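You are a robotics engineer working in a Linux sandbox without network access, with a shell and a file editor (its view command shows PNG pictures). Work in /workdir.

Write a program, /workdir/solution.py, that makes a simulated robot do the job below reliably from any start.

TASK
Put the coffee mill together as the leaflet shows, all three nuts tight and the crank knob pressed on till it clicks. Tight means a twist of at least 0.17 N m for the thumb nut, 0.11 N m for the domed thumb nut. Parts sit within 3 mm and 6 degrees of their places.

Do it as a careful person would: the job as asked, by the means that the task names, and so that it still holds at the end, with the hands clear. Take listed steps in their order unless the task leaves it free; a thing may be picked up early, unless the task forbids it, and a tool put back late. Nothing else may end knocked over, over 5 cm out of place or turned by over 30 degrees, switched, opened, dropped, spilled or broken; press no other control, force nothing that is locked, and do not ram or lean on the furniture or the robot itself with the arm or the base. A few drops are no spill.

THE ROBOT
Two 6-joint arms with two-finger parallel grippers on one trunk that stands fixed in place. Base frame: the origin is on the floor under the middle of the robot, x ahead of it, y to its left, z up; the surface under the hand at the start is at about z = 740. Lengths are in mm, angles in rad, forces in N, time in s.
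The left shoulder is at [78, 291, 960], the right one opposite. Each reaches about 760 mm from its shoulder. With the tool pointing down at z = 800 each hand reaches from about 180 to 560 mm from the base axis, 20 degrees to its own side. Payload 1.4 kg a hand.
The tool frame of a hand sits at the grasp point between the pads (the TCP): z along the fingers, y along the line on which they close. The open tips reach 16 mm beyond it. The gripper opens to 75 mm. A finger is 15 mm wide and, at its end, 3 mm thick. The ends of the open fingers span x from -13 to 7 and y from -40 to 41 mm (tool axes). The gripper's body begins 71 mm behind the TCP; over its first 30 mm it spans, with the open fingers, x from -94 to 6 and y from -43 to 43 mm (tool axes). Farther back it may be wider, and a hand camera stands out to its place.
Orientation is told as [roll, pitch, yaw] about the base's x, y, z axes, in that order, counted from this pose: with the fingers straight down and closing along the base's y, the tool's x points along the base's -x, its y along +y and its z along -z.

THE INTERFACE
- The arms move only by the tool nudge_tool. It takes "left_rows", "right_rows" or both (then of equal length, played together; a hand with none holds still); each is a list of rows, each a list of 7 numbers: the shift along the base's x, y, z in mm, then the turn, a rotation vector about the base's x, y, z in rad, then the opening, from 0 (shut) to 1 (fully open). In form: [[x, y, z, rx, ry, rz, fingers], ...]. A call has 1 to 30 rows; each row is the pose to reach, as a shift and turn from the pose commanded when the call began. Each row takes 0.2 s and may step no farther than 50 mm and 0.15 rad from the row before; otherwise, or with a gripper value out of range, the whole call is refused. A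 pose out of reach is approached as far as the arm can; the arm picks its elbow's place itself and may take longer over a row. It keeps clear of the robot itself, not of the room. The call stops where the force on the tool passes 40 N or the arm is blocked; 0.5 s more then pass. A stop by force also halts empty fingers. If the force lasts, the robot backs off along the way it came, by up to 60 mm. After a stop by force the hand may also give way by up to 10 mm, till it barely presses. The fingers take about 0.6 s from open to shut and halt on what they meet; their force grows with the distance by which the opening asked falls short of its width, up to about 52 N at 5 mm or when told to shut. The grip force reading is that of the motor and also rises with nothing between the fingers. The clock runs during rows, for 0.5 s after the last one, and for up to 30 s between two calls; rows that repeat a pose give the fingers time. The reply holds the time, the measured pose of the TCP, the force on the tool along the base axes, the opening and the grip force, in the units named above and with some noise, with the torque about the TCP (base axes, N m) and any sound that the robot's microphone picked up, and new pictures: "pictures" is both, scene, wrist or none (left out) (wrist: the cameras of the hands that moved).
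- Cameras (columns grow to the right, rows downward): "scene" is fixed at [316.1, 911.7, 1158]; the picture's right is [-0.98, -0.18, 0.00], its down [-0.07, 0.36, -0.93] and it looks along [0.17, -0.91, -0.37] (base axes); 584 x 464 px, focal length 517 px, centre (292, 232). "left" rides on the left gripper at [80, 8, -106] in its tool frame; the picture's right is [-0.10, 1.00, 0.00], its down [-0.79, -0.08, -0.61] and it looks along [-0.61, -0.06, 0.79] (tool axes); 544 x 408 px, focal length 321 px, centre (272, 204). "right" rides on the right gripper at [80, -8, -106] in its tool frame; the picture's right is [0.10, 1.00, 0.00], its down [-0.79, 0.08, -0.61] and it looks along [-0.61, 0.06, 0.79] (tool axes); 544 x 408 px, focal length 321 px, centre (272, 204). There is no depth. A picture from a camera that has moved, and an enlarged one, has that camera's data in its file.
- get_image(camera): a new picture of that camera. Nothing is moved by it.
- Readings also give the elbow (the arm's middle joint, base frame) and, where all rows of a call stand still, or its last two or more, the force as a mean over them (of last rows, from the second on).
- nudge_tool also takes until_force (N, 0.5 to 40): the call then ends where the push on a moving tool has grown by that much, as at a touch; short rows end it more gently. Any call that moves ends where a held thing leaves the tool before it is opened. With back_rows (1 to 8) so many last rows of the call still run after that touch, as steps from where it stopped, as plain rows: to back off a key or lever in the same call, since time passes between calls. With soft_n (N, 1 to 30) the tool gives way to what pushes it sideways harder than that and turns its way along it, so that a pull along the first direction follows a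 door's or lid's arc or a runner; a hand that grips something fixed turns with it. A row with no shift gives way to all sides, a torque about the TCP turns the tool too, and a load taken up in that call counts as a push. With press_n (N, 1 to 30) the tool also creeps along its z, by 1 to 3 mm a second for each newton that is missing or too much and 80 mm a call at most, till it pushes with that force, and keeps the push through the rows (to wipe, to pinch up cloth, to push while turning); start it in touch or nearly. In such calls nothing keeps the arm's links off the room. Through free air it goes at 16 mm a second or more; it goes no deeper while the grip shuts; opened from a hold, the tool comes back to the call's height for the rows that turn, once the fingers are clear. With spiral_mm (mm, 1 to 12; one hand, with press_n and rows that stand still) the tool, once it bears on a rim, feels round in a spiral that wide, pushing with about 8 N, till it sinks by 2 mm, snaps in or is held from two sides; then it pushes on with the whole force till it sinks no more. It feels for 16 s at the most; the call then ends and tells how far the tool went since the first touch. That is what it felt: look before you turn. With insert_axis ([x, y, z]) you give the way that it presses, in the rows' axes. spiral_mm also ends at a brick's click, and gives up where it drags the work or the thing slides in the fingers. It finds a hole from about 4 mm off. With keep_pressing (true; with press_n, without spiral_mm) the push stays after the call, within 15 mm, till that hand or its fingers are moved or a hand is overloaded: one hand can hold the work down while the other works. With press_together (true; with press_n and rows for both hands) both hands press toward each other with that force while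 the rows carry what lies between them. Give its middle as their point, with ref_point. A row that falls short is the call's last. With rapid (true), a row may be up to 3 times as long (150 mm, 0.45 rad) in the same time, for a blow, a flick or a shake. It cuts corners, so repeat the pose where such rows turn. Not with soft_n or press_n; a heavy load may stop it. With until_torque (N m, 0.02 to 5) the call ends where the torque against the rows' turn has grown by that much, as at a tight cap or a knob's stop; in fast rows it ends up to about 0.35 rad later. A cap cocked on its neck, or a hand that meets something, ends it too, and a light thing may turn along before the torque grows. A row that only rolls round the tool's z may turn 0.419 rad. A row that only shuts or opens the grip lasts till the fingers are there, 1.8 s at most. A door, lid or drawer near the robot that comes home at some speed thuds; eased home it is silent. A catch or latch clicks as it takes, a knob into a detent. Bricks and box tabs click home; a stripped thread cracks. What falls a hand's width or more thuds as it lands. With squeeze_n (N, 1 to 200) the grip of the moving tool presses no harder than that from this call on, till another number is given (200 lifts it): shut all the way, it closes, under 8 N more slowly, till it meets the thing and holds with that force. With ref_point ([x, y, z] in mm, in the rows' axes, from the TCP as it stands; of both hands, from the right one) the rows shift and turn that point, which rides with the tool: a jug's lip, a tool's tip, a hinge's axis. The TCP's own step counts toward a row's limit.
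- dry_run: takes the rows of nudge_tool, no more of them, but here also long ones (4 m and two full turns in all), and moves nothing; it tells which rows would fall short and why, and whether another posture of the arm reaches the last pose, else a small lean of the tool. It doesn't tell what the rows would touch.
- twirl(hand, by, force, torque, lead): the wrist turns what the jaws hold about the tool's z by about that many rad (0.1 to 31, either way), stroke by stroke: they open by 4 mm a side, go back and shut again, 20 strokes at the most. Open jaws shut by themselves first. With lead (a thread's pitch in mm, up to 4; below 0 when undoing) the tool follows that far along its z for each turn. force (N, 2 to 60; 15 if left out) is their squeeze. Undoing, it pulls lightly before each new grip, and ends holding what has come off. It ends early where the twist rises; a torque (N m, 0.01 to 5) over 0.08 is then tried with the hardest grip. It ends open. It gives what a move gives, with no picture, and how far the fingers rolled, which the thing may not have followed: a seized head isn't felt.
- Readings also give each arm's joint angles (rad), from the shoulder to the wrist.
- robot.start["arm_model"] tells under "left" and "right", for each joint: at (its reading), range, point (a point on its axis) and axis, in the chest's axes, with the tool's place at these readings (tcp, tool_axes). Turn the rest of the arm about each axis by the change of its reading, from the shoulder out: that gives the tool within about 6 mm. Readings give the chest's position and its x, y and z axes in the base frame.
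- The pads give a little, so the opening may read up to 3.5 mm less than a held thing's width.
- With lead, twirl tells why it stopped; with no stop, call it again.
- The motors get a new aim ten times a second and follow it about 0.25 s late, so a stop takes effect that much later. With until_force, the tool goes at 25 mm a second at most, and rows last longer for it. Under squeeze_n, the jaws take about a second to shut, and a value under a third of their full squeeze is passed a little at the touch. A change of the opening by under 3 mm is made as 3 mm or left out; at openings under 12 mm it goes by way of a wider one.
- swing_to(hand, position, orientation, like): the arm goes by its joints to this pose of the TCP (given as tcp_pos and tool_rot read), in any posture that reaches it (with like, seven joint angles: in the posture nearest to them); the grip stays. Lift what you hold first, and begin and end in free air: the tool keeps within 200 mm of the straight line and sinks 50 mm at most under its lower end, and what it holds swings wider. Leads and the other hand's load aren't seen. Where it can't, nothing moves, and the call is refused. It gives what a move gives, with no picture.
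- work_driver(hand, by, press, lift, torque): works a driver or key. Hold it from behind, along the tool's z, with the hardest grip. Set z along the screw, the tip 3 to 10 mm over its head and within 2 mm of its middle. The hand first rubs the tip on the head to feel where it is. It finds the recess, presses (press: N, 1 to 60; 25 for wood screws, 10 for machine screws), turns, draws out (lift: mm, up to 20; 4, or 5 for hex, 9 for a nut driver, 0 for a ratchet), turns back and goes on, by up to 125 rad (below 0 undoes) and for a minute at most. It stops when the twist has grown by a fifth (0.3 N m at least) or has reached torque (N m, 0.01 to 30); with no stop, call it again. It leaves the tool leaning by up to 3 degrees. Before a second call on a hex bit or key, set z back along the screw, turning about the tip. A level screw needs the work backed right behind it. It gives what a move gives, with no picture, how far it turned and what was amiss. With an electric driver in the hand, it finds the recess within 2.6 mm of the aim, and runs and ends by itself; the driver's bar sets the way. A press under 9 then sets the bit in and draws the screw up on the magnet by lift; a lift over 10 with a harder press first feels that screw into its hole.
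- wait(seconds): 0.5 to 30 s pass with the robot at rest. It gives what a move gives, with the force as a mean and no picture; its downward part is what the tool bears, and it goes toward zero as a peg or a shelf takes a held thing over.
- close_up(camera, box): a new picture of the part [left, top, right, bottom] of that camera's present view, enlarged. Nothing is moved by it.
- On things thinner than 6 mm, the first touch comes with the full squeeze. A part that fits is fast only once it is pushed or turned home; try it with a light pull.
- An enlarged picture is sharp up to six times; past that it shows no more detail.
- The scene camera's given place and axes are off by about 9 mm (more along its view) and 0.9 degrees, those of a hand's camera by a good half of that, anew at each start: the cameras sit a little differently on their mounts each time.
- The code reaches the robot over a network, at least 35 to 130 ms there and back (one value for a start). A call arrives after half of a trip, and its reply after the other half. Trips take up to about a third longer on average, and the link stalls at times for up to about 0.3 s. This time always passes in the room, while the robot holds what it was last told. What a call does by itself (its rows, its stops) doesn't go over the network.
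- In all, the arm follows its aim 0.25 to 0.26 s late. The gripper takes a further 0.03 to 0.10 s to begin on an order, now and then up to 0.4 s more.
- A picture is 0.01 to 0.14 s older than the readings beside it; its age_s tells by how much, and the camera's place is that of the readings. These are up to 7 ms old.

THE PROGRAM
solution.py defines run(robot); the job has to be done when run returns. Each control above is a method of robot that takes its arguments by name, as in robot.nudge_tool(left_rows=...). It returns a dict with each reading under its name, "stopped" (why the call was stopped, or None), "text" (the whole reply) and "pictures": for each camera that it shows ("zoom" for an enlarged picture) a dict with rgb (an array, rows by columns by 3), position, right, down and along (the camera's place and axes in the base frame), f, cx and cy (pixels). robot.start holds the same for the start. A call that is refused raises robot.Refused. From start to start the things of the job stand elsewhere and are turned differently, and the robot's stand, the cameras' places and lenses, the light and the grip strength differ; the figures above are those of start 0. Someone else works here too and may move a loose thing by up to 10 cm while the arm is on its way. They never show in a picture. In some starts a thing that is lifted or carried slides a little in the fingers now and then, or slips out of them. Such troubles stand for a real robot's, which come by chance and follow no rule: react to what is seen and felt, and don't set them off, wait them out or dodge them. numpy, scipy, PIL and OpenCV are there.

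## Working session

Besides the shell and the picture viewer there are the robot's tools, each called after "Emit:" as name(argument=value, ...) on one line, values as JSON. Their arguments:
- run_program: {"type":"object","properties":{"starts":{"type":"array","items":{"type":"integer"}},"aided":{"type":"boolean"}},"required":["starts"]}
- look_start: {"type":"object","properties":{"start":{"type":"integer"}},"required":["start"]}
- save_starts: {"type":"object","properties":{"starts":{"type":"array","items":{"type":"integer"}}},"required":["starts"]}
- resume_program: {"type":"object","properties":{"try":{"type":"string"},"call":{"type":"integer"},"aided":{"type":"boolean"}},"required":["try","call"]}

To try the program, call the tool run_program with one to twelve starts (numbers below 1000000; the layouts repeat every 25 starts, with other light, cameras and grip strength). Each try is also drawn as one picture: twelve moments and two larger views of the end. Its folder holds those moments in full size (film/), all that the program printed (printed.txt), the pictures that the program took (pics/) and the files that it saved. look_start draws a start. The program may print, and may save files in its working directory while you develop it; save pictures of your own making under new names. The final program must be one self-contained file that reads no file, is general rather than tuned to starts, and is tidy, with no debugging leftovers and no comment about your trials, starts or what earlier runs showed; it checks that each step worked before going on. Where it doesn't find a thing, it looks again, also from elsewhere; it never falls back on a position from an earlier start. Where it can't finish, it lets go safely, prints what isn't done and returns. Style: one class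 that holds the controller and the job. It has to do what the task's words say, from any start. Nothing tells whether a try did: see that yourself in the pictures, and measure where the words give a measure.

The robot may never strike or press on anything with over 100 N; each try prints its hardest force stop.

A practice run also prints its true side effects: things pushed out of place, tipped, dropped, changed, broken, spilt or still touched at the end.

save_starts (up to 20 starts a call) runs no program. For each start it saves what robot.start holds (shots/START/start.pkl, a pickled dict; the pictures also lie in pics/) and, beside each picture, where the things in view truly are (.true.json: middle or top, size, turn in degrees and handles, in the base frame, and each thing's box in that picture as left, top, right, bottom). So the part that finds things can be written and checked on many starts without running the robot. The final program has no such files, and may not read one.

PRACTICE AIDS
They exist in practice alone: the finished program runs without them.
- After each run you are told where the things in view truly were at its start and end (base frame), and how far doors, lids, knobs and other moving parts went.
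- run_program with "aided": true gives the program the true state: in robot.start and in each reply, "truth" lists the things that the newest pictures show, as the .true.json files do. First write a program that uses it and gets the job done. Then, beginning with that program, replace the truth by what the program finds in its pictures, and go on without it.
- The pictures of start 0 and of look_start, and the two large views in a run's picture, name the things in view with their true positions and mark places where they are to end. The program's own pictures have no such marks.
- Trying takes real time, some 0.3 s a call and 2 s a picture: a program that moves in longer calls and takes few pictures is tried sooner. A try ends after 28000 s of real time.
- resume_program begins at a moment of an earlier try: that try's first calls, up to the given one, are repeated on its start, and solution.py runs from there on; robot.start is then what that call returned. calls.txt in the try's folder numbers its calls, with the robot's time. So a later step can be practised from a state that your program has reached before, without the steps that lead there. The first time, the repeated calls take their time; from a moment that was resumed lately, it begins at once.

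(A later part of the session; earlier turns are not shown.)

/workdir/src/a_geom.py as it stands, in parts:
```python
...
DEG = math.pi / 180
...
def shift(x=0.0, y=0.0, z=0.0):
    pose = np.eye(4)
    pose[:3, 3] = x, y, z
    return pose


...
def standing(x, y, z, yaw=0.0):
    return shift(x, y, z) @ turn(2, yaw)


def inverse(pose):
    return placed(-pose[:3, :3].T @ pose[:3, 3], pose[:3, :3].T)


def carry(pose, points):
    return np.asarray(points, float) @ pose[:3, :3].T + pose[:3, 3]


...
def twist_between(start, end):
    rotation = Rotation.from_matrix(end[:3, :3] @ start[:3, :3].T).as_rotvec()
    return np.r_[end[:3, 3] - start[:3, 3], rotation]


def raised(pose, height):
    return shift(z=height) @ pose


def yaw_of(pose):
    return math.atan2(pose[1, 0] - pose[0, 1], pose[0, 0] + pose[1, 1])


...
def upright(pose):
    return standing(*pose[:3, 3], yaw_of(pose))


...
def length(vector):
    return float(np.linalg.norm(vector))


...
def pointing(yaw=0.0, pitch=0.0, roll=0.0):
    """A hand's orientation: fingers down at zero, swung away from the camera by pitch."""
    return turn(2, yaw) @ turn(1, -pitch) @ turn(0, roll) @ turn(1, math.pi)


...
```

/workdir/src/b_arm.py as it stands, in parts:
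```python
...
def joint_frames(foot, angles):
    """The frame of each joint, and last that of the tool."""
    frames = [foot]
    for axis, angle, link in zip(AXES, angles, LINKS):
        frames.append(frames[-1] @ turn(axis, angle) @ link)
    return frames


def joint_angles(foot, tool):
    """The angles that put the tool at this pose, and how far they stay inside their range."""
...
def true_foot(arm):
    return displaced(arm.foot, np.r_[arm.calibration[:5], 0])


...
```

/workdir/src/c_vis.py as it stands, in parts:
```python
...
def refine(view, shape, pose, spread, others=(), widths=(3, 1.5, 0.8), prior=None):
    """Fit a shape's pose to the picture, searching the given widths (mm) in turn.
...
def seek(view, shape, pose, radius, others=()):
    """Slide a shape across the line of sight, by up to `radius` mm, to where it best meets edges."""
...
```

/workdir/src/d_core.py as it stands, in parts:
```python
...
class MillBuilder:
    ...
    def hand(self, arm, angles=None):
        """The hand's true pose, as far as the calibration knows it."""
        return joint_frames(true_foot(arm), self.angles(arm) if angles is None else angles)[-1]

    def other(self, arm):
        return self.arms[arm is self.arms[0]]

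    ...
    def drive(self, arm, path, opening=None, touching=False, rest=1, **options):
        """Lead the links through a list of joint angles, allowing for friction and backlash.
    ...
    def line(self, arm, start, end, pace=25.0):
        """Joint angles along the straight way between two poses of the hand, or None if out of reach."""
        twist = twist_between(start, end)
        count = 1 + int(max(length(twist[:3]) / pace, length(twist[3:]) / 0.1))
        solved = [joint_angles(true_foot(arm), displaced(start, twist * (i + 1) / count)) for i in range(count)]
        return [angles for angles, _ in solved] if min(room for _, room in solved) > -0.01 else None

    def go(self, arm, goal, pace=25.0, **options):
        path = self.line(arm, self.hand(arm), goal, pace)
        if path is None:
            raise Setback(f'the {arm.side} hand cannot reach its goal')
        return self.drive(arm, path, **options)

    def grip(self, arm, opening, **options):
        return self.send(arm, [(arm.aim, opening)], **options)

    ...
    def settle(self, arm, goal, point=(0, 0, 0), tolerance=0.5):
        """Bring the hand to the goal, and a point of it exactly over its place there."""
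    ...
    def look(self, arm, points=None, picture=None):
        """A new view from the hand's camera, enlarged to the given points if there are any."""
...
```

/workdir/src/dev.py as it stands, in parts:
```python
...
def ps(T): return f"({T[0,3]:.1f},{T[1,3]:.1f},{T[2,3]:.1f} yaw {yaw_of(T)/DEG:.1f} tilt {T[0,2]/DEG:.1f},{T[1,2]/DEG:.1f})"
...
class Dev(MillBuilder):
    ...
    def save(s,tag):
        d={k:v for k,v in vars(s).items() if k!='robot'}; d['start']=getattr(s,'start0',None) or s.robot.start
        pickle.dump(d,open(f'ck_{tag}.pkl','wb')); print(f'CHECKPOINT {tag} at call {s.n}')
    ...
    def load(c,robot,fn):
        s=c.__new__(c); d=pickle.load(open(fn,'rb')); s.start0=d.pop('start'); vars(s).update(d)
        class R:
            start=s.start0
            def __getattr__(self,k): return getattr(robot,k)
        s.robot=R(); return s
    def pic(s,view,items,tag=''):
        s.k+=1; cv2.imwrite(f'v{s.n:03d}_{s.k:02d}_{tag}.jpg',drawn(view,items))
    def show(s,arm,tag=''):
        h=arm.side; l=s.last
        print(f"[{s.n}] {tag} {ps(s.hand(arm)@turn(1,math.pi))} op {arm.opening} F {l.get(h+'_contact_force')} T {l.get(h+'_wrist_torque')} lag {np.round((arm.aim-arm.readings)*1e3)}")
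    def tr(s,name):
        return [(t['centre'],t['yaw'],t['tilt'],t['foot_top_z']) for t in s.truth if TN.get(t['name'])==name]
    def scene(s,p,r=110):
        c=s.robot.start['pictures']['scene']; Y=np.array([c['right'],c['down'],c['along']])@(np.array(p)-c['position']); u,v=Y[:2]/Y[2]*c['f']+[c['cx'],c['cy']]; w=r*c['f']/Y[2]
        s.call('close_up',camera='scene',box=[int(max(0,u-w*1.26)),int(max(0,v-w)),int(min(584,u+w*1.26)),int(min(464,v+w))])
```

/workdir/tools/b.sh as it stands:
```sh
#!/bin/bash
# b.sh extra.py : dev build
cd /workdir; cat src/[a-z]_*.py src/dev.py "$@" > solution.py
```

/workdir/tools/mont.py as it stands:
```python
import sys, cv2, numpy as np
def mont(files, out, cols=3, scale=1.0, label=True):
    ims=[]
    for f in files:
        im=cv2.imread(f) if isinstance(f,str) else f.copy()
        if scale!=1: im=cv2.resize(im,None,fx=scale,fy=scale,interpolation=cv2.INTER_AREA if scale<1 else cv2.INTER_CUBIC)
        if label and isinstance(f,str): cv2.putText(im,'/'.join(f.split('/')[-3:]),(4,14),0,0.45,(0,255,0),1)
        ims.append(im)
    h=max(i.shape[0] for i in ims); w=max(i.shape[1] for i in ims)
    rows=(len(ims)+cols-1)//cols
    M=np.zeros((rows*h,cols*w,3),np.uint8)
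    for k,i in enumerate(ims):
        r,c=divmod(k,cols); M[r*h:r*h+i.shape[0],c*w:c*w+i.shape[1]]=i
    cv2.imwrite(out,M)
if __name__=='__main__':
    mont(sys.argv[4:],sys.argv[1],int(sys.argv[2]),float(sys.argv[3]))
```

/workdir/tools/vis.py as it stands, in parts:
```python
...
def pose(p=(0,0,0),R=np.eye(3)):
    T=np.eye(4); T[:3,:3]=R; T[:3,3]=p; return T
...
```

Emit:
run_program(starts=[12], aided=true)

```text
start 12: the program ran to its end; ended at 31 s after 9 calls; force stops 0; side effects: none; picture: runs/010_start12/film.png
truly, at the start (base frame, mm): coffee mill case middle [368.0, 153.0, 794.0], turned -92.0 degrees; mill drawer middle [215.0, 182.0, 763.0], turned -20.0 degrees; grinding ring middle [497.0, 40.0, 752.0], turned 4.0 degrees; spindle middle [523.0, -52.0, 813.0], turned -96.0 degrees; hopper middle [463.0, 310.0, 760.0], turned -93.0 degrees; hopper lid middle [313.0, 361.0, 751.0], turned 85.0 degrees; bush middle [411.0, -48.0, 745.0], turned -63.0 degrees; setting wheel middle [242.0, -16.0, 744.0], turned 65.0 degrees; crank middle [210.0, 349.0, 750.0], turned 133.0 degrees; washer middle [472.0, -47.0, 774.0], turned -96.0 degrees; thumb nut middle [326.0, -104.0, 752.0], turned -32.0 degrees; thumb nut middle [484.0, 94.0, 752.0], turned 14.0 degrees; domed thumb nut middle [520.0, 195.0, 751.0], turned -66.0 degrees; crank knob middle [396.0, 8.0, 757.0], turned -94.0 degrees; bamboo peg middle [307.0, -155.0, 790.0], turned -90.0 degrees; bamboo peg middle [349.0, -155.0, 790.0], turned -90.0 degrees
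truly, at the end (base frame, mm): coffee mill case middle [368.0, 153.0, 794.0], turned -92.0 degrees; mill drawer middle [215.0, 182.0, 763.0], turned -20.0 degrees; grinding ring middle [497.0, 40.0, 752.0], turned 4.0 degrees; spindle middle [523.0, -52.0, 813.0], turned -96.0 degrees; hopper middle [463.0, 310.0, 760.0], turned -93.0 degrees; hopper lid middle [313.0, 361.0, 751.0], turned 85.0 degrees; bush middle [411.0, -48.0, 745.0], turned -63.0 degrees; setting wheel middle [242.0, -16.0, 744.0], turned 65.0 degrees; crank middle [210.0, 349.0, 750.0], turned 133.0 degrees; washer middle [472.0, -47.0, 774.0], turned -96.0 degrees; thumb nut middle [326.0, -104.0, 752.0], turned -32.0 degrees; thumb nut middle [484.0, 94.0, 752.0], turned 14.0 degrees; domed thumb nut middle [520.0, 195.0, 751.0], turned -66.0 degrees; crank knob middle [396.0, 8.0, 757.0], turned -94.0 degrees; bamboo rail middle [215.0, -405.0, 751.0], turned -90.0 degrees; bamboo rail middle [273.0, -405.0, 751.0], turned -90.0 degrees
hopper', 'lid', 'bush', 'wheel', 'crank', 'washer', 'nut', 'nut2', 'dome', 'knob']
left case (371.6,145.6,748.1 yaw -94.5 tilt -1.1,0.5) 0.83 436
    [ 0.    0.   -1.08] [ 0.04 -0.78 -0.    0.53  0.54  0.15 -0.08 -0.  ] [-0.57 -1.68 -2.06]
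left case (362.8,150.7,740.0 yaw -94.7 tilt -0.0,-0.0) 0.85 536
    [ 0.    0.   -1.73] [ 0.14 -0.79 -0.04  0.29  0.51  0.48 -0.13  1.82] [-0.62 -1.71 -2.09]
left case (362.0,151.1,740.1 yaw -93.0 tilt 0.4,-0.1) 0.83 414
    [-0.   -0.   -1.86] [ 0.11 -0.75 -0.05  0.2   0.54  0.43 -0.03  2.02] [-0.72 -1.63 -2.16]
left case (361.3,153.2,740.6 yaw -92.5 tilt 0.4,-0.5) 0.88 567
    [ 0.  -0.  -1.7] [ 0.01 -0.8  -0.13  0.21  0.67  0.25  0.14  2.61] [-0.82 -1.37 -2.19]
left case (364.5,152.1,739.1 yaw -92.1 tilt 0.0,0.0) 0.86 488
    [ 0.   -0.   -2.12] [ 0.06 -0.78 -0.2   0.6   0.08  0.44  0.13  2.69] [-0.78 -1.34 -2.17]
the right hand cannot reach its goal
the right hand cannot reach its goal
the right hand cannot reach its goal
the right hand cannot reach its goal
right case (355.9,173.1,755.2 yaw -91.8 tilt -0.2,-3.1) 0.5 522
    [ 1.37 -1.11  0.48] [-0.15 -0.9  -0.97  0.81  1.07  1.24 -0.93  0.67] [-3.07 -2.85 -6.71]
case (368.0,153.0,740.0 yaw -92.0 tilt 0.0,0.0) (363.1,151.8,740.0 yaw -92.3 tilt 0.0,0.0)
drawer (215.0,182.0,740.0 yaw -20.0 tilt 0.0,0.0) (210.4,181.3,740.0 yaw -19.6 tilt 0.0,0.0)
ring (497.0,40.0,740.0 yaw 4.0 tilt 0.0,0.0) (491.9,38.4,740.0 yaw 3.6 tilt 0.0,0.0)
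spindle (523.0,-52.0,748.0 yaw -96.0 tilt 0.0,0.0) (521.5,-55.1,748.0 yaw 175.5 tilt 0.0,0.0)
hopper (463.0,310.0,740.0 yaw -93.0 tilt 0.0,0.0) (458.5,309.4,740.0 yaw -92.6 tilt 0.0,0.0)
lid (313.0,361.0,740.0 yaw 85.0 tilt 0.0,0.0) (308.1,360.6,740.0 yaw 84.7 tilt 0.0,0.0)
bush (411.0,-48.0,740.0 yaw -63.0 tilt 0.0,0.0) (405.5,-49.6,740.0 yaw -63.4 tilt 0.0,0.0)
wheel (242.0,-16.0,740.0 yaw 65.0 tilt 0.0,0.0) (236.5,-17.4,740.0 yaw 64.8 tilt 0.0,0.0)
crank (238.4,318.6,740.0 yaw 133.0 tilt 0.0,0.0) (233.3,318.6,740.0 yaw 133.1 tilt 0.0,0.0)
washer (472.0,-47.0,773.0 yaw -96.0 tilt 0.0,0.0) (467.0,-49.9,773.0 yaw -95.7 tilt 0.0,0.0)
nut (326.0,-104.0,740.0 yaw -32.0 tilt 0.0,0.0) (320.6,-105.8,740.0 yaw -32.4 tilt 0.0,0.0)
nut2 (484.0,94.0,740.0 yaw 14.0 tilt 0.0,0.0) (479.4,92.4,740.0 yaw 14.4 tilt 0.0,0.0)
dome (520.0,195.0,740.0 yaw -66.0 tilt 0.0,0.0) (515.7,193.1,740.0 yaw -65.6 tilt 0.0,0.0)
knob (396.0,8.0,740.0 yaw -94.0 tilt 0.0,0.0) (391.0,6.9,740.0 yaw -94.1 tilt 0.0,0.0)
slop [0.34 0.5  0.52 0.43 0.44 0.46]
CHECKPOINT cal at call 9
```

```bash
cd /workdir; cat > exp/ph.py <<'E'
class Ph(Dev):
    def others(s,t): return [(o.shape,o.pose) for o in s.things.values() if o is not t and length(o.pose[:3,3]-t.pose[:3,3])<260]
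    def locate(s,arm,t,radius=10,spread=(6,6,1.5,.01,.01,.05),margin=12):
        sh=t.shape; pts=carry(t.pose,list(itertools.product(*zip(sh.low-margin,sh.high+margin))))
        v=s.look(arm,pts); oth=s.others(t)
        T=seek(v,sh,t.pose,radius,oth); f=refine(v,sh,T,spread,oth,prior=t.pose)
        print(f'[{s.n}] locate',t.name,ps(f.pose),'moved',f.pose[:3,3]-t.pose[:3,3],round(f.support,2),f.count); s.pic(v,[(sh,f.pose)],t.name); t.pose=f.pose; return v
    def inhand(s,arm,spread=(3,.7,2,.03,.08,.03),v=None):
        t=arm.held; sh=t.shape; hand=s.hand(arm); T=hand@arm.grasp
        v=v or s.look(arm,carry(T,list(itertools.product(*zip(sh.low-5,sh.high+5))))); hand=v.tool
        moved=Record(**vars(sh))
        T=seek(v,sh,hand@arm.grasp,5); f=refine(v,sh,T,[4,4,2,.06,.06,.06],prior=hand@arm.grasp)
        g=inverse(hand)@f.pose; print(f'[{s.n}] inhand',t.name,twist_between(arm.grasp,g)*[1,1,1,57,57,57],'origin',g[:3,3],round(f.support,2),f.count); s.pic(v,[(sh,f.pose)],'held'); arm.grasp=g; t.pose=f.pose
    def over(s,arm,T,z=985,**k):
        h=s.hand(arm); a=joint_angles(true_foot(arm),T)[0]
        def top(P):
            for zz in np.arange(z,P[2,3],-5):
                Q=P.copy(); Q[2,3]=zz
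                if joint_angles(true_foot(arm),Q)[1]>0: return Q
            return P
        A,B=top(h),top(T); a0,a1=joint_angles(true_foot(arm),A)[0],joint_angles(true_foot(arm),B)[0]; n=2+int(np.abs(a1-a0).max()/.09)
        path=s.line(arm,h,A)+list(np.linspace(a0,a1,n))+s.line(arm,B,T)
        return s.drive(arm,path,**k)
    def pick(s,arm,t,G,width,squeeze=30,lift=40,extra=16,z=940,**k):
        op=min(75,width+extra); rnd=t.anchor.round; y0=yaw_of(t.pose)
        s.over(arm,raised(t.pose@G,45),z,opening=op); s.locate(arm,t,**k)
        t.pose=standing(*t.pose[:3,3],y0) if rnd else upright(t.pose)
        s.settle(arm,raised(t.pose@G,14),tolerance=1); s.go(arm,t.pose@G,pace=8); print('   at grasp',twist_between(t.pose@G,s.hand(arm))*[1,1,1,57,57,57])
        s.grip(arm,0,squeeze_n=squeeze); s.show(arm,'gripped')
        arm.held=t; arm.grasp=inverse(s.hand(arm))@t.pose
        if lift: s.go(arm,raised(s.hand(arm),lift),pace=12); s.inhand(arm)
    def hold_at(s,arm,P): return P@inverse(arm.grasp)
    def part(s,arm): return s.hand(arm)@arm.grasp
    def release(s,arm,op,up=30):
        arm.held.pose=s.part(arm); s.grip(arm,op); arm.held=None
        if up: s.go(arm,raised(s.hand(arm),up),pace=12)
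def G(x,y,z,yaw,pitch=0,roll=0): return shift(x,y,z)@pointing(yaw*DEG,pitch*DEG,roll*DEG)
def Gw(t,z,yaw,pitch=0): return G(0,0,z,yaw-yaw_of(t.pose)/DEG,pitch)
E
cat > exp/p2.py <<'E'
def run(robot):
    s=Ph.load(robot,'/workdir/runs/010_start12/ck_cal.pkl'); L,R=s.arms; T=s.things; case=T['case']; d=T['drawer']
    s.pick(L,d,G(0,-14,30,90,20),58,squeeze=40,lift=30)
    slot=lambda y,z=10.2: case.pose@shift(0,y,z)
    s.over(L,s.hold_at(L,slot(-65-62-14,14)),900)
    v=s.locate(L,case,spread=(6,6,3,.02,.02,.03)); s.inhand(L)
    s.settle(L,s.hold_at(L,slot(-65-62-4)),point=carry(L.grasp,(0,62,0))); print(ps(inverse(case.pose)@s.part(L)))
    s.scene(case.pose[:3,3]+(-70,0,50))
    s.go(L,s.hold_at(L,slot(-65-62+36)),pace=6,touching=True,pictures='wrist'); s.show(L); print(ps(inverse(case.pose)@s.part(L)),s.tr('drawer'),s.tr('case'))
    s.release(L,75,0); s.go(L,s.hand(L)@shift(0,0,-45),pictures='wrist'); print(s.tr('drawer'),s.tr('case'))
    s.go(L,case.pose@G(0,-65-90-30,90,90,30),opening=5)
    tip=lambda y: case.pose@shift(0,y,32)@pointing(90*DEG,30*DEG)@shift(4.5,0,-15.5)
    s.go(L,tip(-65-90-12)); s.go(L,tip(-65-29-6),pace=8,pictures='wrist'); s.show(L); print(s.tr('drawer'),s.tr('case'))
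    s.go(L,tip(-65-29+2),pace=3,pictures='wrist',touching=True); s.show(L); print(s.tr('drawer'),s.tr('case'))
    s.go(L,tip(-65-29-15)); d.pose=slot(-32,9)
    s.scene(case.pose[:3,3]+(-70,0,50))
    s.go(L,raised(s.hand(L),100))
    s.save('drawer')
    r=T['ring']; s.pick(L,r,Gw(r,24,-45,10),44)
    seat=lambda z: standing(*case.pose[:2,3],case.pose[2,3]+z,yaw_of(s.part(L)))
    s.over(L,s.hold_at(L,seat(89+25)),930); s.locate(L,case,spread=(6,6,3,.02,.02,.03)); s.inhand(L)
    s.settle(L,s.hold_at(L,seat(89+3)),point=L.grasp[:3,3]); print(ps(inverse(case.pose)@s.part(L)))
    s.locate(L,case,spread=(6,6,3,.02,.02,.03)); print(ps(inverse(case.pose)@s.part(L)))
    s.settle(L,s.hold_at(L,seat(89+3)),point=L.grasp[:3,3]); print(ps(inverse(case.pose)@s.part(L)))
    s.go(L,s.hold_at(L,seat(89-6)),pace=3,touching=True,pictures='wrist'); s.show(L); print(ps(inverse(case.pose)@s.part(L)),s.tr('ring'),s.tr('case'))
    s.save('ring0')
E
tools/b.sh exp/ph.py exp/p2.py; cat runs/010_start12/calls.txt; ls runs/010_start12
```

```text
1 3.6 s nudge_tool
2 4.8 s nudge_tool
3 7.8 s nudge_tool
4 10.3 s nudge_tool
5 16.0 s nudge_tool
6 19.6 s nudge_tool
7 22.5 s nudge_tool
8 26.3 s nudge_tool
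9 31.4 s nudge_tool
calls.txt
ck_cal.pkl
film
film.png
pics
printed.txt
solution.py
v002_01_.jpg
v003_02_.jpg
v004_03_.jpg
v005_04_.jpg
v006_05_.jpg
v008_06_.jpg
```

Emit:
resume_program(try="010_start12", call=9, aided=true)

```text
start 12: the program crashed; ended at 62 s after 25 calls; force stops 0; side effects: none; picture: runs/011_start12/film.png
truly, at the start (base frame, mm): coffee mill case middle [368.0, 153.0, 794.0], turned -92.0 degrees; mill drawer middle [215.0, 182.0, 763.0], turned -20.0 degrees; grinding ring middle [497.0, 40.0, 752.0], turned 4.0 degrees; spindle middle [523.0, -52.0, 813.0], turned -96.0 degrees; hopper middle [463.0, 310.0, 760.0], turned -93.0 degrees; hopper lid middle [313.0, 361.0, 751.0], turned 85.0 degrees; bush middle [411.0, -48.0, 745.0], turned -63.0 degrees; setting wheel middle [242.0, -16.0, 744.0], turned 65.0 degrees; crank middle [210.0, 349.0, 750.0], turned 133.0 degrees; washer middle [472.0, -47.0, 774.0], turned -96.0 degrees; thumb nut middle [326.0, -104.0, 752.0], turned -32.0 degrees; thumb nut middle [484.0, 94.0, 752.0], turned 14.0 degrees; domed thumb nut middle [520.0, 195.0, 751.0], turned -66.0 degrees; crank knob middle [396.0, 8.0, 757.0], turned -94.0 degrees; bamboo peg middle [307.0, -155.0, 790.0], turned -90.0 degrees; bamboo peg middle [349.0, -155.0, 790.0], turned -90.0 degrees
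truly, at the end (base frame, mm): coffee mill case middle [368.0, 153.0, 794.0], turned -92.0 degrees; mill drawer middle [215.0, 182.0, 763.0], turned -20.0 degrees; grinding ring middle [497.0, 40.0, 752.0], turned 4.0 degrees; spindle middle [523.0, -52.0, 813.0], turned -96.0 degrees; hopper middle [463.0, 310.0, 760.0], turned -93.0 degrees; hopper lid middle [313.0, 361.0, 751.0], turned 85.0 degrees; bush middle [411.0, -48.0, 745.0], turned -63.0 degrees; setting wheel middle [242.0, -16.0, 744.0], turned 65.0 degrees; crank middle [210.0, 349.0, 750.0], turned 133.0 degrees; washer middle [472.0, -47.0, 774.0], turned -96.0 degrees; thumb nut middle [326.0, -104.0, 752.0], turned -32.0 degrees; thumb nut middle [484.0, 94.0, 752.0], turned 14.0 degrees; domed thumb nut middle [520.0, 195.0, 751.0], turned -66.0 degrees; crank knob middle [396.0, 8.0, 757.0], turned -94.0 degrees; bamboo rail middle [215.0, -405.0, 751.0], turned -90.0 degrees; bamboo rail middle [273.0, -405.0, 751.0], turned -90.0 degrees
r as the arm can: row 3 (row 3: joint 4 at its end (1 is at the shoulder); short by 17.0 mm and 0.07 rad)']
[24] locate case (361.3,154.7,738.8 yaw -92.4 tilt 0.4,-0.5) moved [-1.84  2.93 -1.18] 0.84 362
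[25] inhand drawer [ 6.07 -2.08 -2.63  0.37 -0.17 -0.37] origin [ 60.93 -38.17 125.14] 0.24 600
   [26] nudge_tool None ['left hand out of reach, approached as far as the arm can: row 1 (row 1: joint 4 at its end (1 is at the shoulder); short by 10.0 mm and 0.122 rad)']
   [27] nudge_tool None ['left hand out of reach, approached as far as the arm can: row 1 (row 1: joint 4 at its end (1 is at the shoulder); short by 12.0 mm and 0.122 rad)']
   [28] nudge_tool None ['left hand out of reach, approached as far as the arm can: row 1 (row 1: joint 4 at its end (1 is at the shoulder); short by 11.0 mm and 0.122 rad)']
   [29] nudge_tool None ['left hand out of reach, approached as far as the arm can: row 1 (row 1: joint 4 at its end (1 is at the shoulder); short by 12.0 mm and 0.122 rad)']
   [30] nudge_tool None ['left hand out of reach, approached as far as the arm can: row 1 (row 1: joint 4 at its end (1 is at the shoulder); short by 11.0 mm and 0.122 rad)']
   [31] nudge_tool None ['left hand out of reach, approached as far as the arm can: row 1 (row 1: joint 4 at its end (1 is at the shoulder); short by 12.0 mm and 0.122 rad)']
(-22.4,-164.4,86.7 yaw 73.8 tilt -2.0,-1.1)
   [33] nudge_tool None ['left hand out of reach, approached as far as the arm can: row 1 (row 1: joint 4, 6 at its end (1 is at the shoulder); short by 10.0 mm and 0.105 rad)']
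[33]  (166.2,210.7,964.7 yaw 71.6 tilt -6.4,-18.1) op 0.0 F [-2.1, 0.1, -3.5] T [0.01, -0.05, -0.08] lag [  306.   310.   108.  -891.  -149. -1651.]
(-22.7,-164.7,86.3 yaw 73.8 tilt -2.0,-1.0) [([215.0, 182.0, 763.0], -20.0, 0, [740.0, 786.0])] [([368.0, 153.0, 794.0], -92.0, 0, [740.0, 848.0])]
Traceback (most recent call last):
  File "solution.py", line 852, in run
    s.release(L,75,0); s.go(L,s.hand(L)@shift(0,0,-45),pictures='wrist'); print(s.tr('drawer'),s.tr('case'))
                       ~~~~^^^^^^^^^^^^^^^^^^^^^^^^^^^^^^^^^^^^^^^^^^^^^
  File "solution.py", line 656, in go
    raise Setback(f'the {arm.side} hand cannot reach its goal')
<run_path>.Setback: the left hand cannot reach its goal
```

```bash
cd /workdir; head -c 2500 runs/011_start12/printed.txt; ls runs/011_start12; python3 tools/mont.py viz/m1.png 3 0.8 runs/011_start12/v*.jpg
```

```text
   [11] nudge_tool None ["left hand out of reach, approached as far as the arm can: row 4 (row 4: the arm would meet the robot's body; short by 18.0 mm and 0.0 rad)"]
[12] locate drawer (208.9,180.4,739.9 yaw -19.8 tilt 0.7,0.7) moved [-1.48 -0.9  -0.11] 0.82 735
   [13] nudge_tool None ["left hand out of reach, approached as far as the arm can: row 2 (row 2: the arm would meet the robot's body; short by 18.0 mm and 0.0 rad)"]
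   [14] nudge_tool None ["left hand out of reach, approached as far as the arm can: row 3 (row 3: the arm would meet the robot's body; short by 21.0 mm and 0.0 rad)"]
   [15] nudge_tool None ["left hand out of reach, approached as far as the arm can: row 3 (row 3: the arm would meet the robot's body; short by 22.0 mm and 0.0 rad)"]
   [16] nudge_tool None ["left hand out of reach, approached as far as the arm can: row 3 (row 3: the arm would meet the robot's body; short by 23.0 mm and 0.0 rad)"]
   [17] nudge_tool None ["left hand out of reach, approached as far as the arm can: row 3 (row 3: the arm would meet the robot's body; short by 23.0 mm and 0.0 rad)"]
   [18] nudge_tool None ["left hand out of reach, approached as far as the arm can: row 3 (row 3: the arm would meet the robot's body; short by 22.0 mm and 0.0 rad)"]
   [19] nudge_tool None ["left hand out of reach, approached as far as the arm can: row 7 (row 7: the arm would meet the robot's body; short by 7.0 mm and 0.0 rad)"]
   at grasp [-23.33  24.56 108.14   0.36   0.56  -0.07]
[20] gripped (180.2,193.1,876.3 yaw 70.2 tilt -5.9,-18.8) op 0.0 F [0.4, -1.2, 1.3] T [0.07, -0.03, -0.01] lag [ -13.  242.   66. -296.   -7.   14.]
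[22] inhand drawer [ 5.86 -2.8   0.9  -0.57  0.89  0.43] origin [ 54.86 -36.09 127.78] 0.24 657
   [23] nudge_tool None ['left hand out of reach, approached as far as the arm can: row 3 (row 3: joint 4 at its end (1 is at the shoulder); short by 17.0 mm and 0.07 rad)']
[24] locate case (361.3,154.7,738.8 yaw -92.4 tilt 0.4,-0.5) moved [-1.84  2.93 -1.18] 0.84 362
[25] inhand drawer [ 6.07 -2.08 -2.63  0.37 -0.17 -0.37] origin [ 60.93 -38.17 125.14] 0.24 600
   [26] nudge_tool None ['left hand out of reach, approached as far as the arm can: row 1 (row 1: joint 4 at its end (1 is at the shoulder); short by 10.0 mm and 0.122 rad)']
   [27] nudge_tool None ['left hand out of reach, approached as far as the arm can: row 1 (row 1: joint 4 at its end (1 is at the shoulder); short by 12.0 mm and 0.122 rad)']
   [28] nudge_tool None ['left hand out of reach, acalls.txt
film
film.png
pics
printed.txt
solution.py
v012_07_drawer.jpg
v022_08_held.jpg
v024_09_case.jpg
v025_10_held.jpg
```

View /workdir/viz/m1.png

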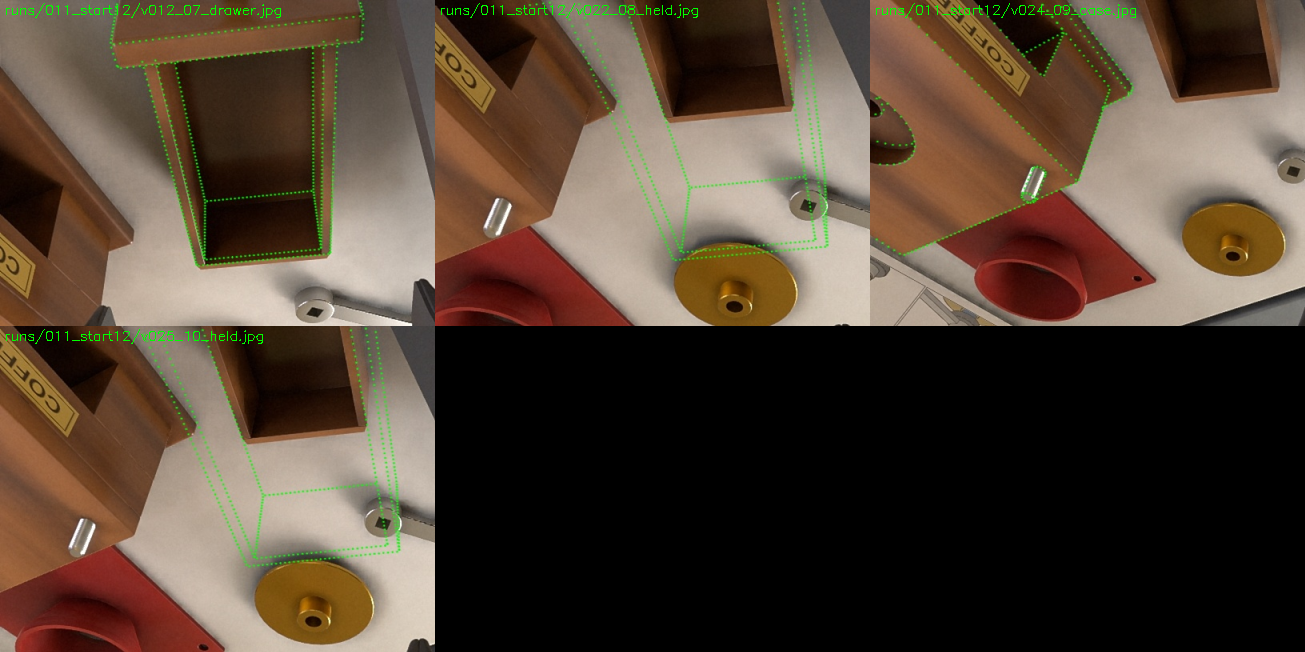

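```bash
cd /workdir; ls runs/011_start12/film; python3 tools/mont.py viz/m1.png 2 0.9 $(ls runs/011_start12/film/*.png | sed -n '6p;13,14p') shots/2/pics/000_scene.png
cat > exp/p3.py <<'E'
def run(robot):
    s=Dev(robot); rng=np.random.default_rng(0); out=[]
    for arm in s.arms:
        o=s.other(arm); s.go(o,shift(200,o.sign*480,980)@pointing(o.sign*.6,5*DEG))
        s.go(arm,shift(330,arm.sign*200,900)@pointing(0,10*DEG)); n=0
        while n<(500 if arm.sign>0 else 150):
            T=shift(rng.uniform(130,300),arm.sign*rng.uniform(-200,520),rng.uniform(750,920))@pointing(rng.uniform(-170,170)*DEG,rng.choice([0,0,10,20,30,40])*DEG)
            a,room=joint_angles(arm.foot,T)
            if room<.08: continue
            start=joint_frames(arm.foot,arm.aim)[-1]; path=np.linspace(arm.aim,a,5)[1:]
            rows=[twist_between(start,joint_frames(arm.foot,q)[-1]).tolist()+[.5] for q in path]
            try: r=robot.dry_run(**{arm.side+'_rows':rows})
            except robot.Refused as e: print('refused',e); continue
            out.append((arm.side,T,a,r['text'])); n+=1
            if n<8: print(ps(T),r['text'])
    pickle.dump(out,open('dry.pkl','wb'))
E
tools/b.sh exp/p3.py
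```

```text
00_0s.png
01_8s.png
02_16s.png
03_16s.png
04_23s.png
05_31s.png
06_38s.png
07_44s.png
08_51s.png
09_51s.png
10_57s.png
11_62s.png
```

View /workdir/viz/m1.png

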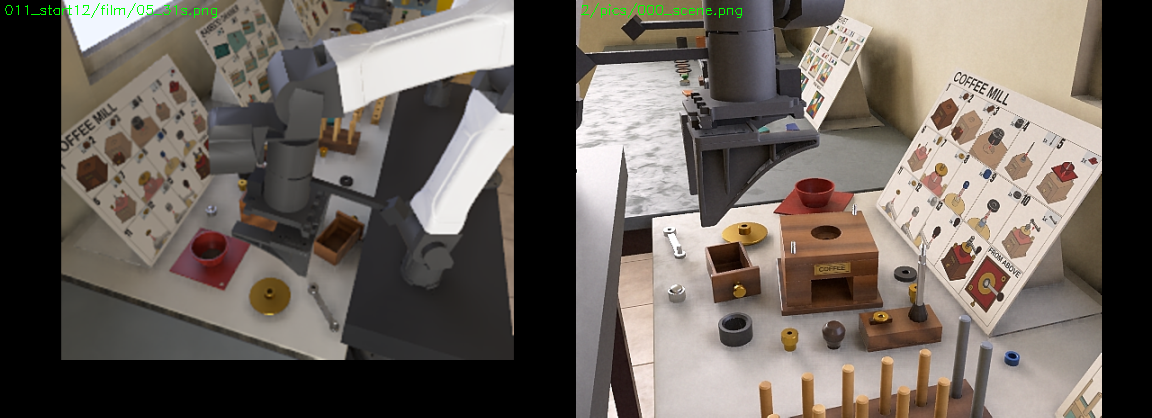

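Emit:
run_program(starts=[12], aided=true)

```text
start 12: the program ran to its end; ended at 60 s after 654 calls; force stops 0; side effects: none; picture: runs/012_start12/film.png
truly, at the start (base frame, mm): coffee mill case middle [368.0, 153.0, 794.0], turned -92.0 degrees; mill drawer middle [215.0, 182.0, 763.0], turned -20.0 degrees; grinding ring middle [497.0, 40.0, 752.0], turned 4.0 degrees; spindle middle [523.0, -52.0, 813.0], turned -96.0 degrees; hopper middle [463.0, 310.0, 760.0], turned -93.0 degrees; hopper lid middle [313.0, 361.0, 751.0], turned 85.0 degrees; bush middle [411.0, -48.0, 745.0], turned -63.0 degrees; setting wheel middle [242.0, -16.0, 744.0], turned 65.0 degrees; crank middle [210.0, 349.0, 750.0], turned 133.0 degrees; washer middle [472.0, -47.0, 774.0], turned -96.0 degrees; thumb nut middle [326.0, -104.0, 752.0], turned -32.0 degrees; thumb nut middle [484.0, 94.0, 752.0], turned 14.0 degrees; domed thumb nut middle [520.0, 195.0, 751.0], turned -66.0 degrees; crank knob middle [396.0, 8.0, 757.0], turned -94.0 degrees; bamboo peg middle [307.0, -155.0, 790.0], turned -90.0 degrees; bamboo peg middle [349.0, -155.0, 790.0], turned -90.0 degrees
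truly, at the end (base frame, mm): coffee mill case middle [368.0, 153.0, 794.0], turned -92.0 degrees; mill drawer middle [215.0, 182.0, 763.0], turned -20.0 degrees; grinding ring middle [497.0, 40.0, 752.0], turned 4.0 degrees; spindle middle [523.0, -52.0, 813.0], turned -96.0 degrees; hopper middle [463.0, 310.0, 760.0], turned -93.0 degrees; hopper lid middle [313.0, 361.0, 751.0], turned 85.0 degrees; bush middle [411.0, -48.0, 745.0], turned -63.0 degrees; setting wheel middle [242.0, -16.0, 744.0], turned 65.0 degrees; crank middle [210.0, 349.0, 750.0], turned 133.0 degrees; washer middle [472.0, -47.0, 774.0], turned -96.0 degrees; thumb nut middle [326.0, -104.0, 752.0], turned -32.0 degrees; thumb nut middle [484.0, 94.0, 752.0], turned 14.0 degrees; domed thumb nut middle [520.0, 195.0, 751.0], turned -66.0 degrees; crank knob middle [396.0, 8.0, 757.0], turned -94.0 degrees; bamboo peg middle [349.0, -199.0, 790.0], turned -90.0 degrees; bamboo peg middle [307.0, -199.0, 790.0], turned -90.0 degrees
(238.3,-5.8,757.0 yaw 0.0 tilt -0.0,-0.0) left hand would fall short: row 4 (row 4: the arm would meet the robot's body; short by 63.0 mm and 0.541 rad; no clear posture reaches the last pose from here; it does with the tool turned by [-0.14, 0.506, 0.0] rad about the base axes)
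(285.2,236.8,874.0 yaw 14.8 tilt 27.7,7.3) every row is in reach
(289.0,387.4,750.5 yaw 121.5 tilt -10.2,16.7) every row is in reach
(254.0,-73.5,896.7 yaw 0.0 tilt 0.0,0.0) every row is in reach
(181.0,104.3,754.8 yaw 0.0 tilt -0.0,-0.0) left hand would fall short: row 3, 4 (row 3: the arm would meet the robot's body; short by 9.0 mm and 0.087 rad; no clear posture reaches the last pose from here)
(296.7,293.6,860.6 yaw 64.1 tilt 12.5,25.8) every row is in reach
(153.0,319.5,839.3 yaw -64.5 tilt 4.3,-9.0) left hand would fall short: row 3, 4 (row 3: the arm would meet the robot's body; short by 9.0 mm and 0.052 rad; no clear posture reaches the last pose from here)
(284.3,100.3,827.2 yaw 26.3 tilt 8.9,4.4) every row is in reach
(245.6,-228.3,858.8 yaw -46.6 tilt 25.3,-26.8) every row is in reach
(135.8,183.7,808.1 yaw 15.7 tilt 27.6,7.7) right hand would fall short: row 4 (row 4: the arm would meet the robot's body; short by 80.0 mm and 0.087 rad; no clear posture reaches the last pose from here)
(269.5,-488.2,758.6 yaw -104.9 tilt -5.0,-18.9) every row is in reach
(217.1,-130.5,897.7 yaw 102.8 tilt -4.4,19.1) every row is in reach
(207.0,42.3,755.1 yaw 0.0 tilt 0.0,-0.0) right hand would fall short: row 4 (row 4: the arm would meet the robot's body; short by 11.0 mm and 0.035 rad; no clear posture reaches the last pose from here; it does with the tool turned by [-0.157, 0.209, 0.0] rad about the base axes)
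(150.9,-31.6,804.2 yaw 169.2 tilt -28.1,5.4) right hand would fall short: row 4 (row 4: the arm would meet the robot's body; short by 74.0 mm and 0.698 rad; no clear posture reaches the last pose from here)
```

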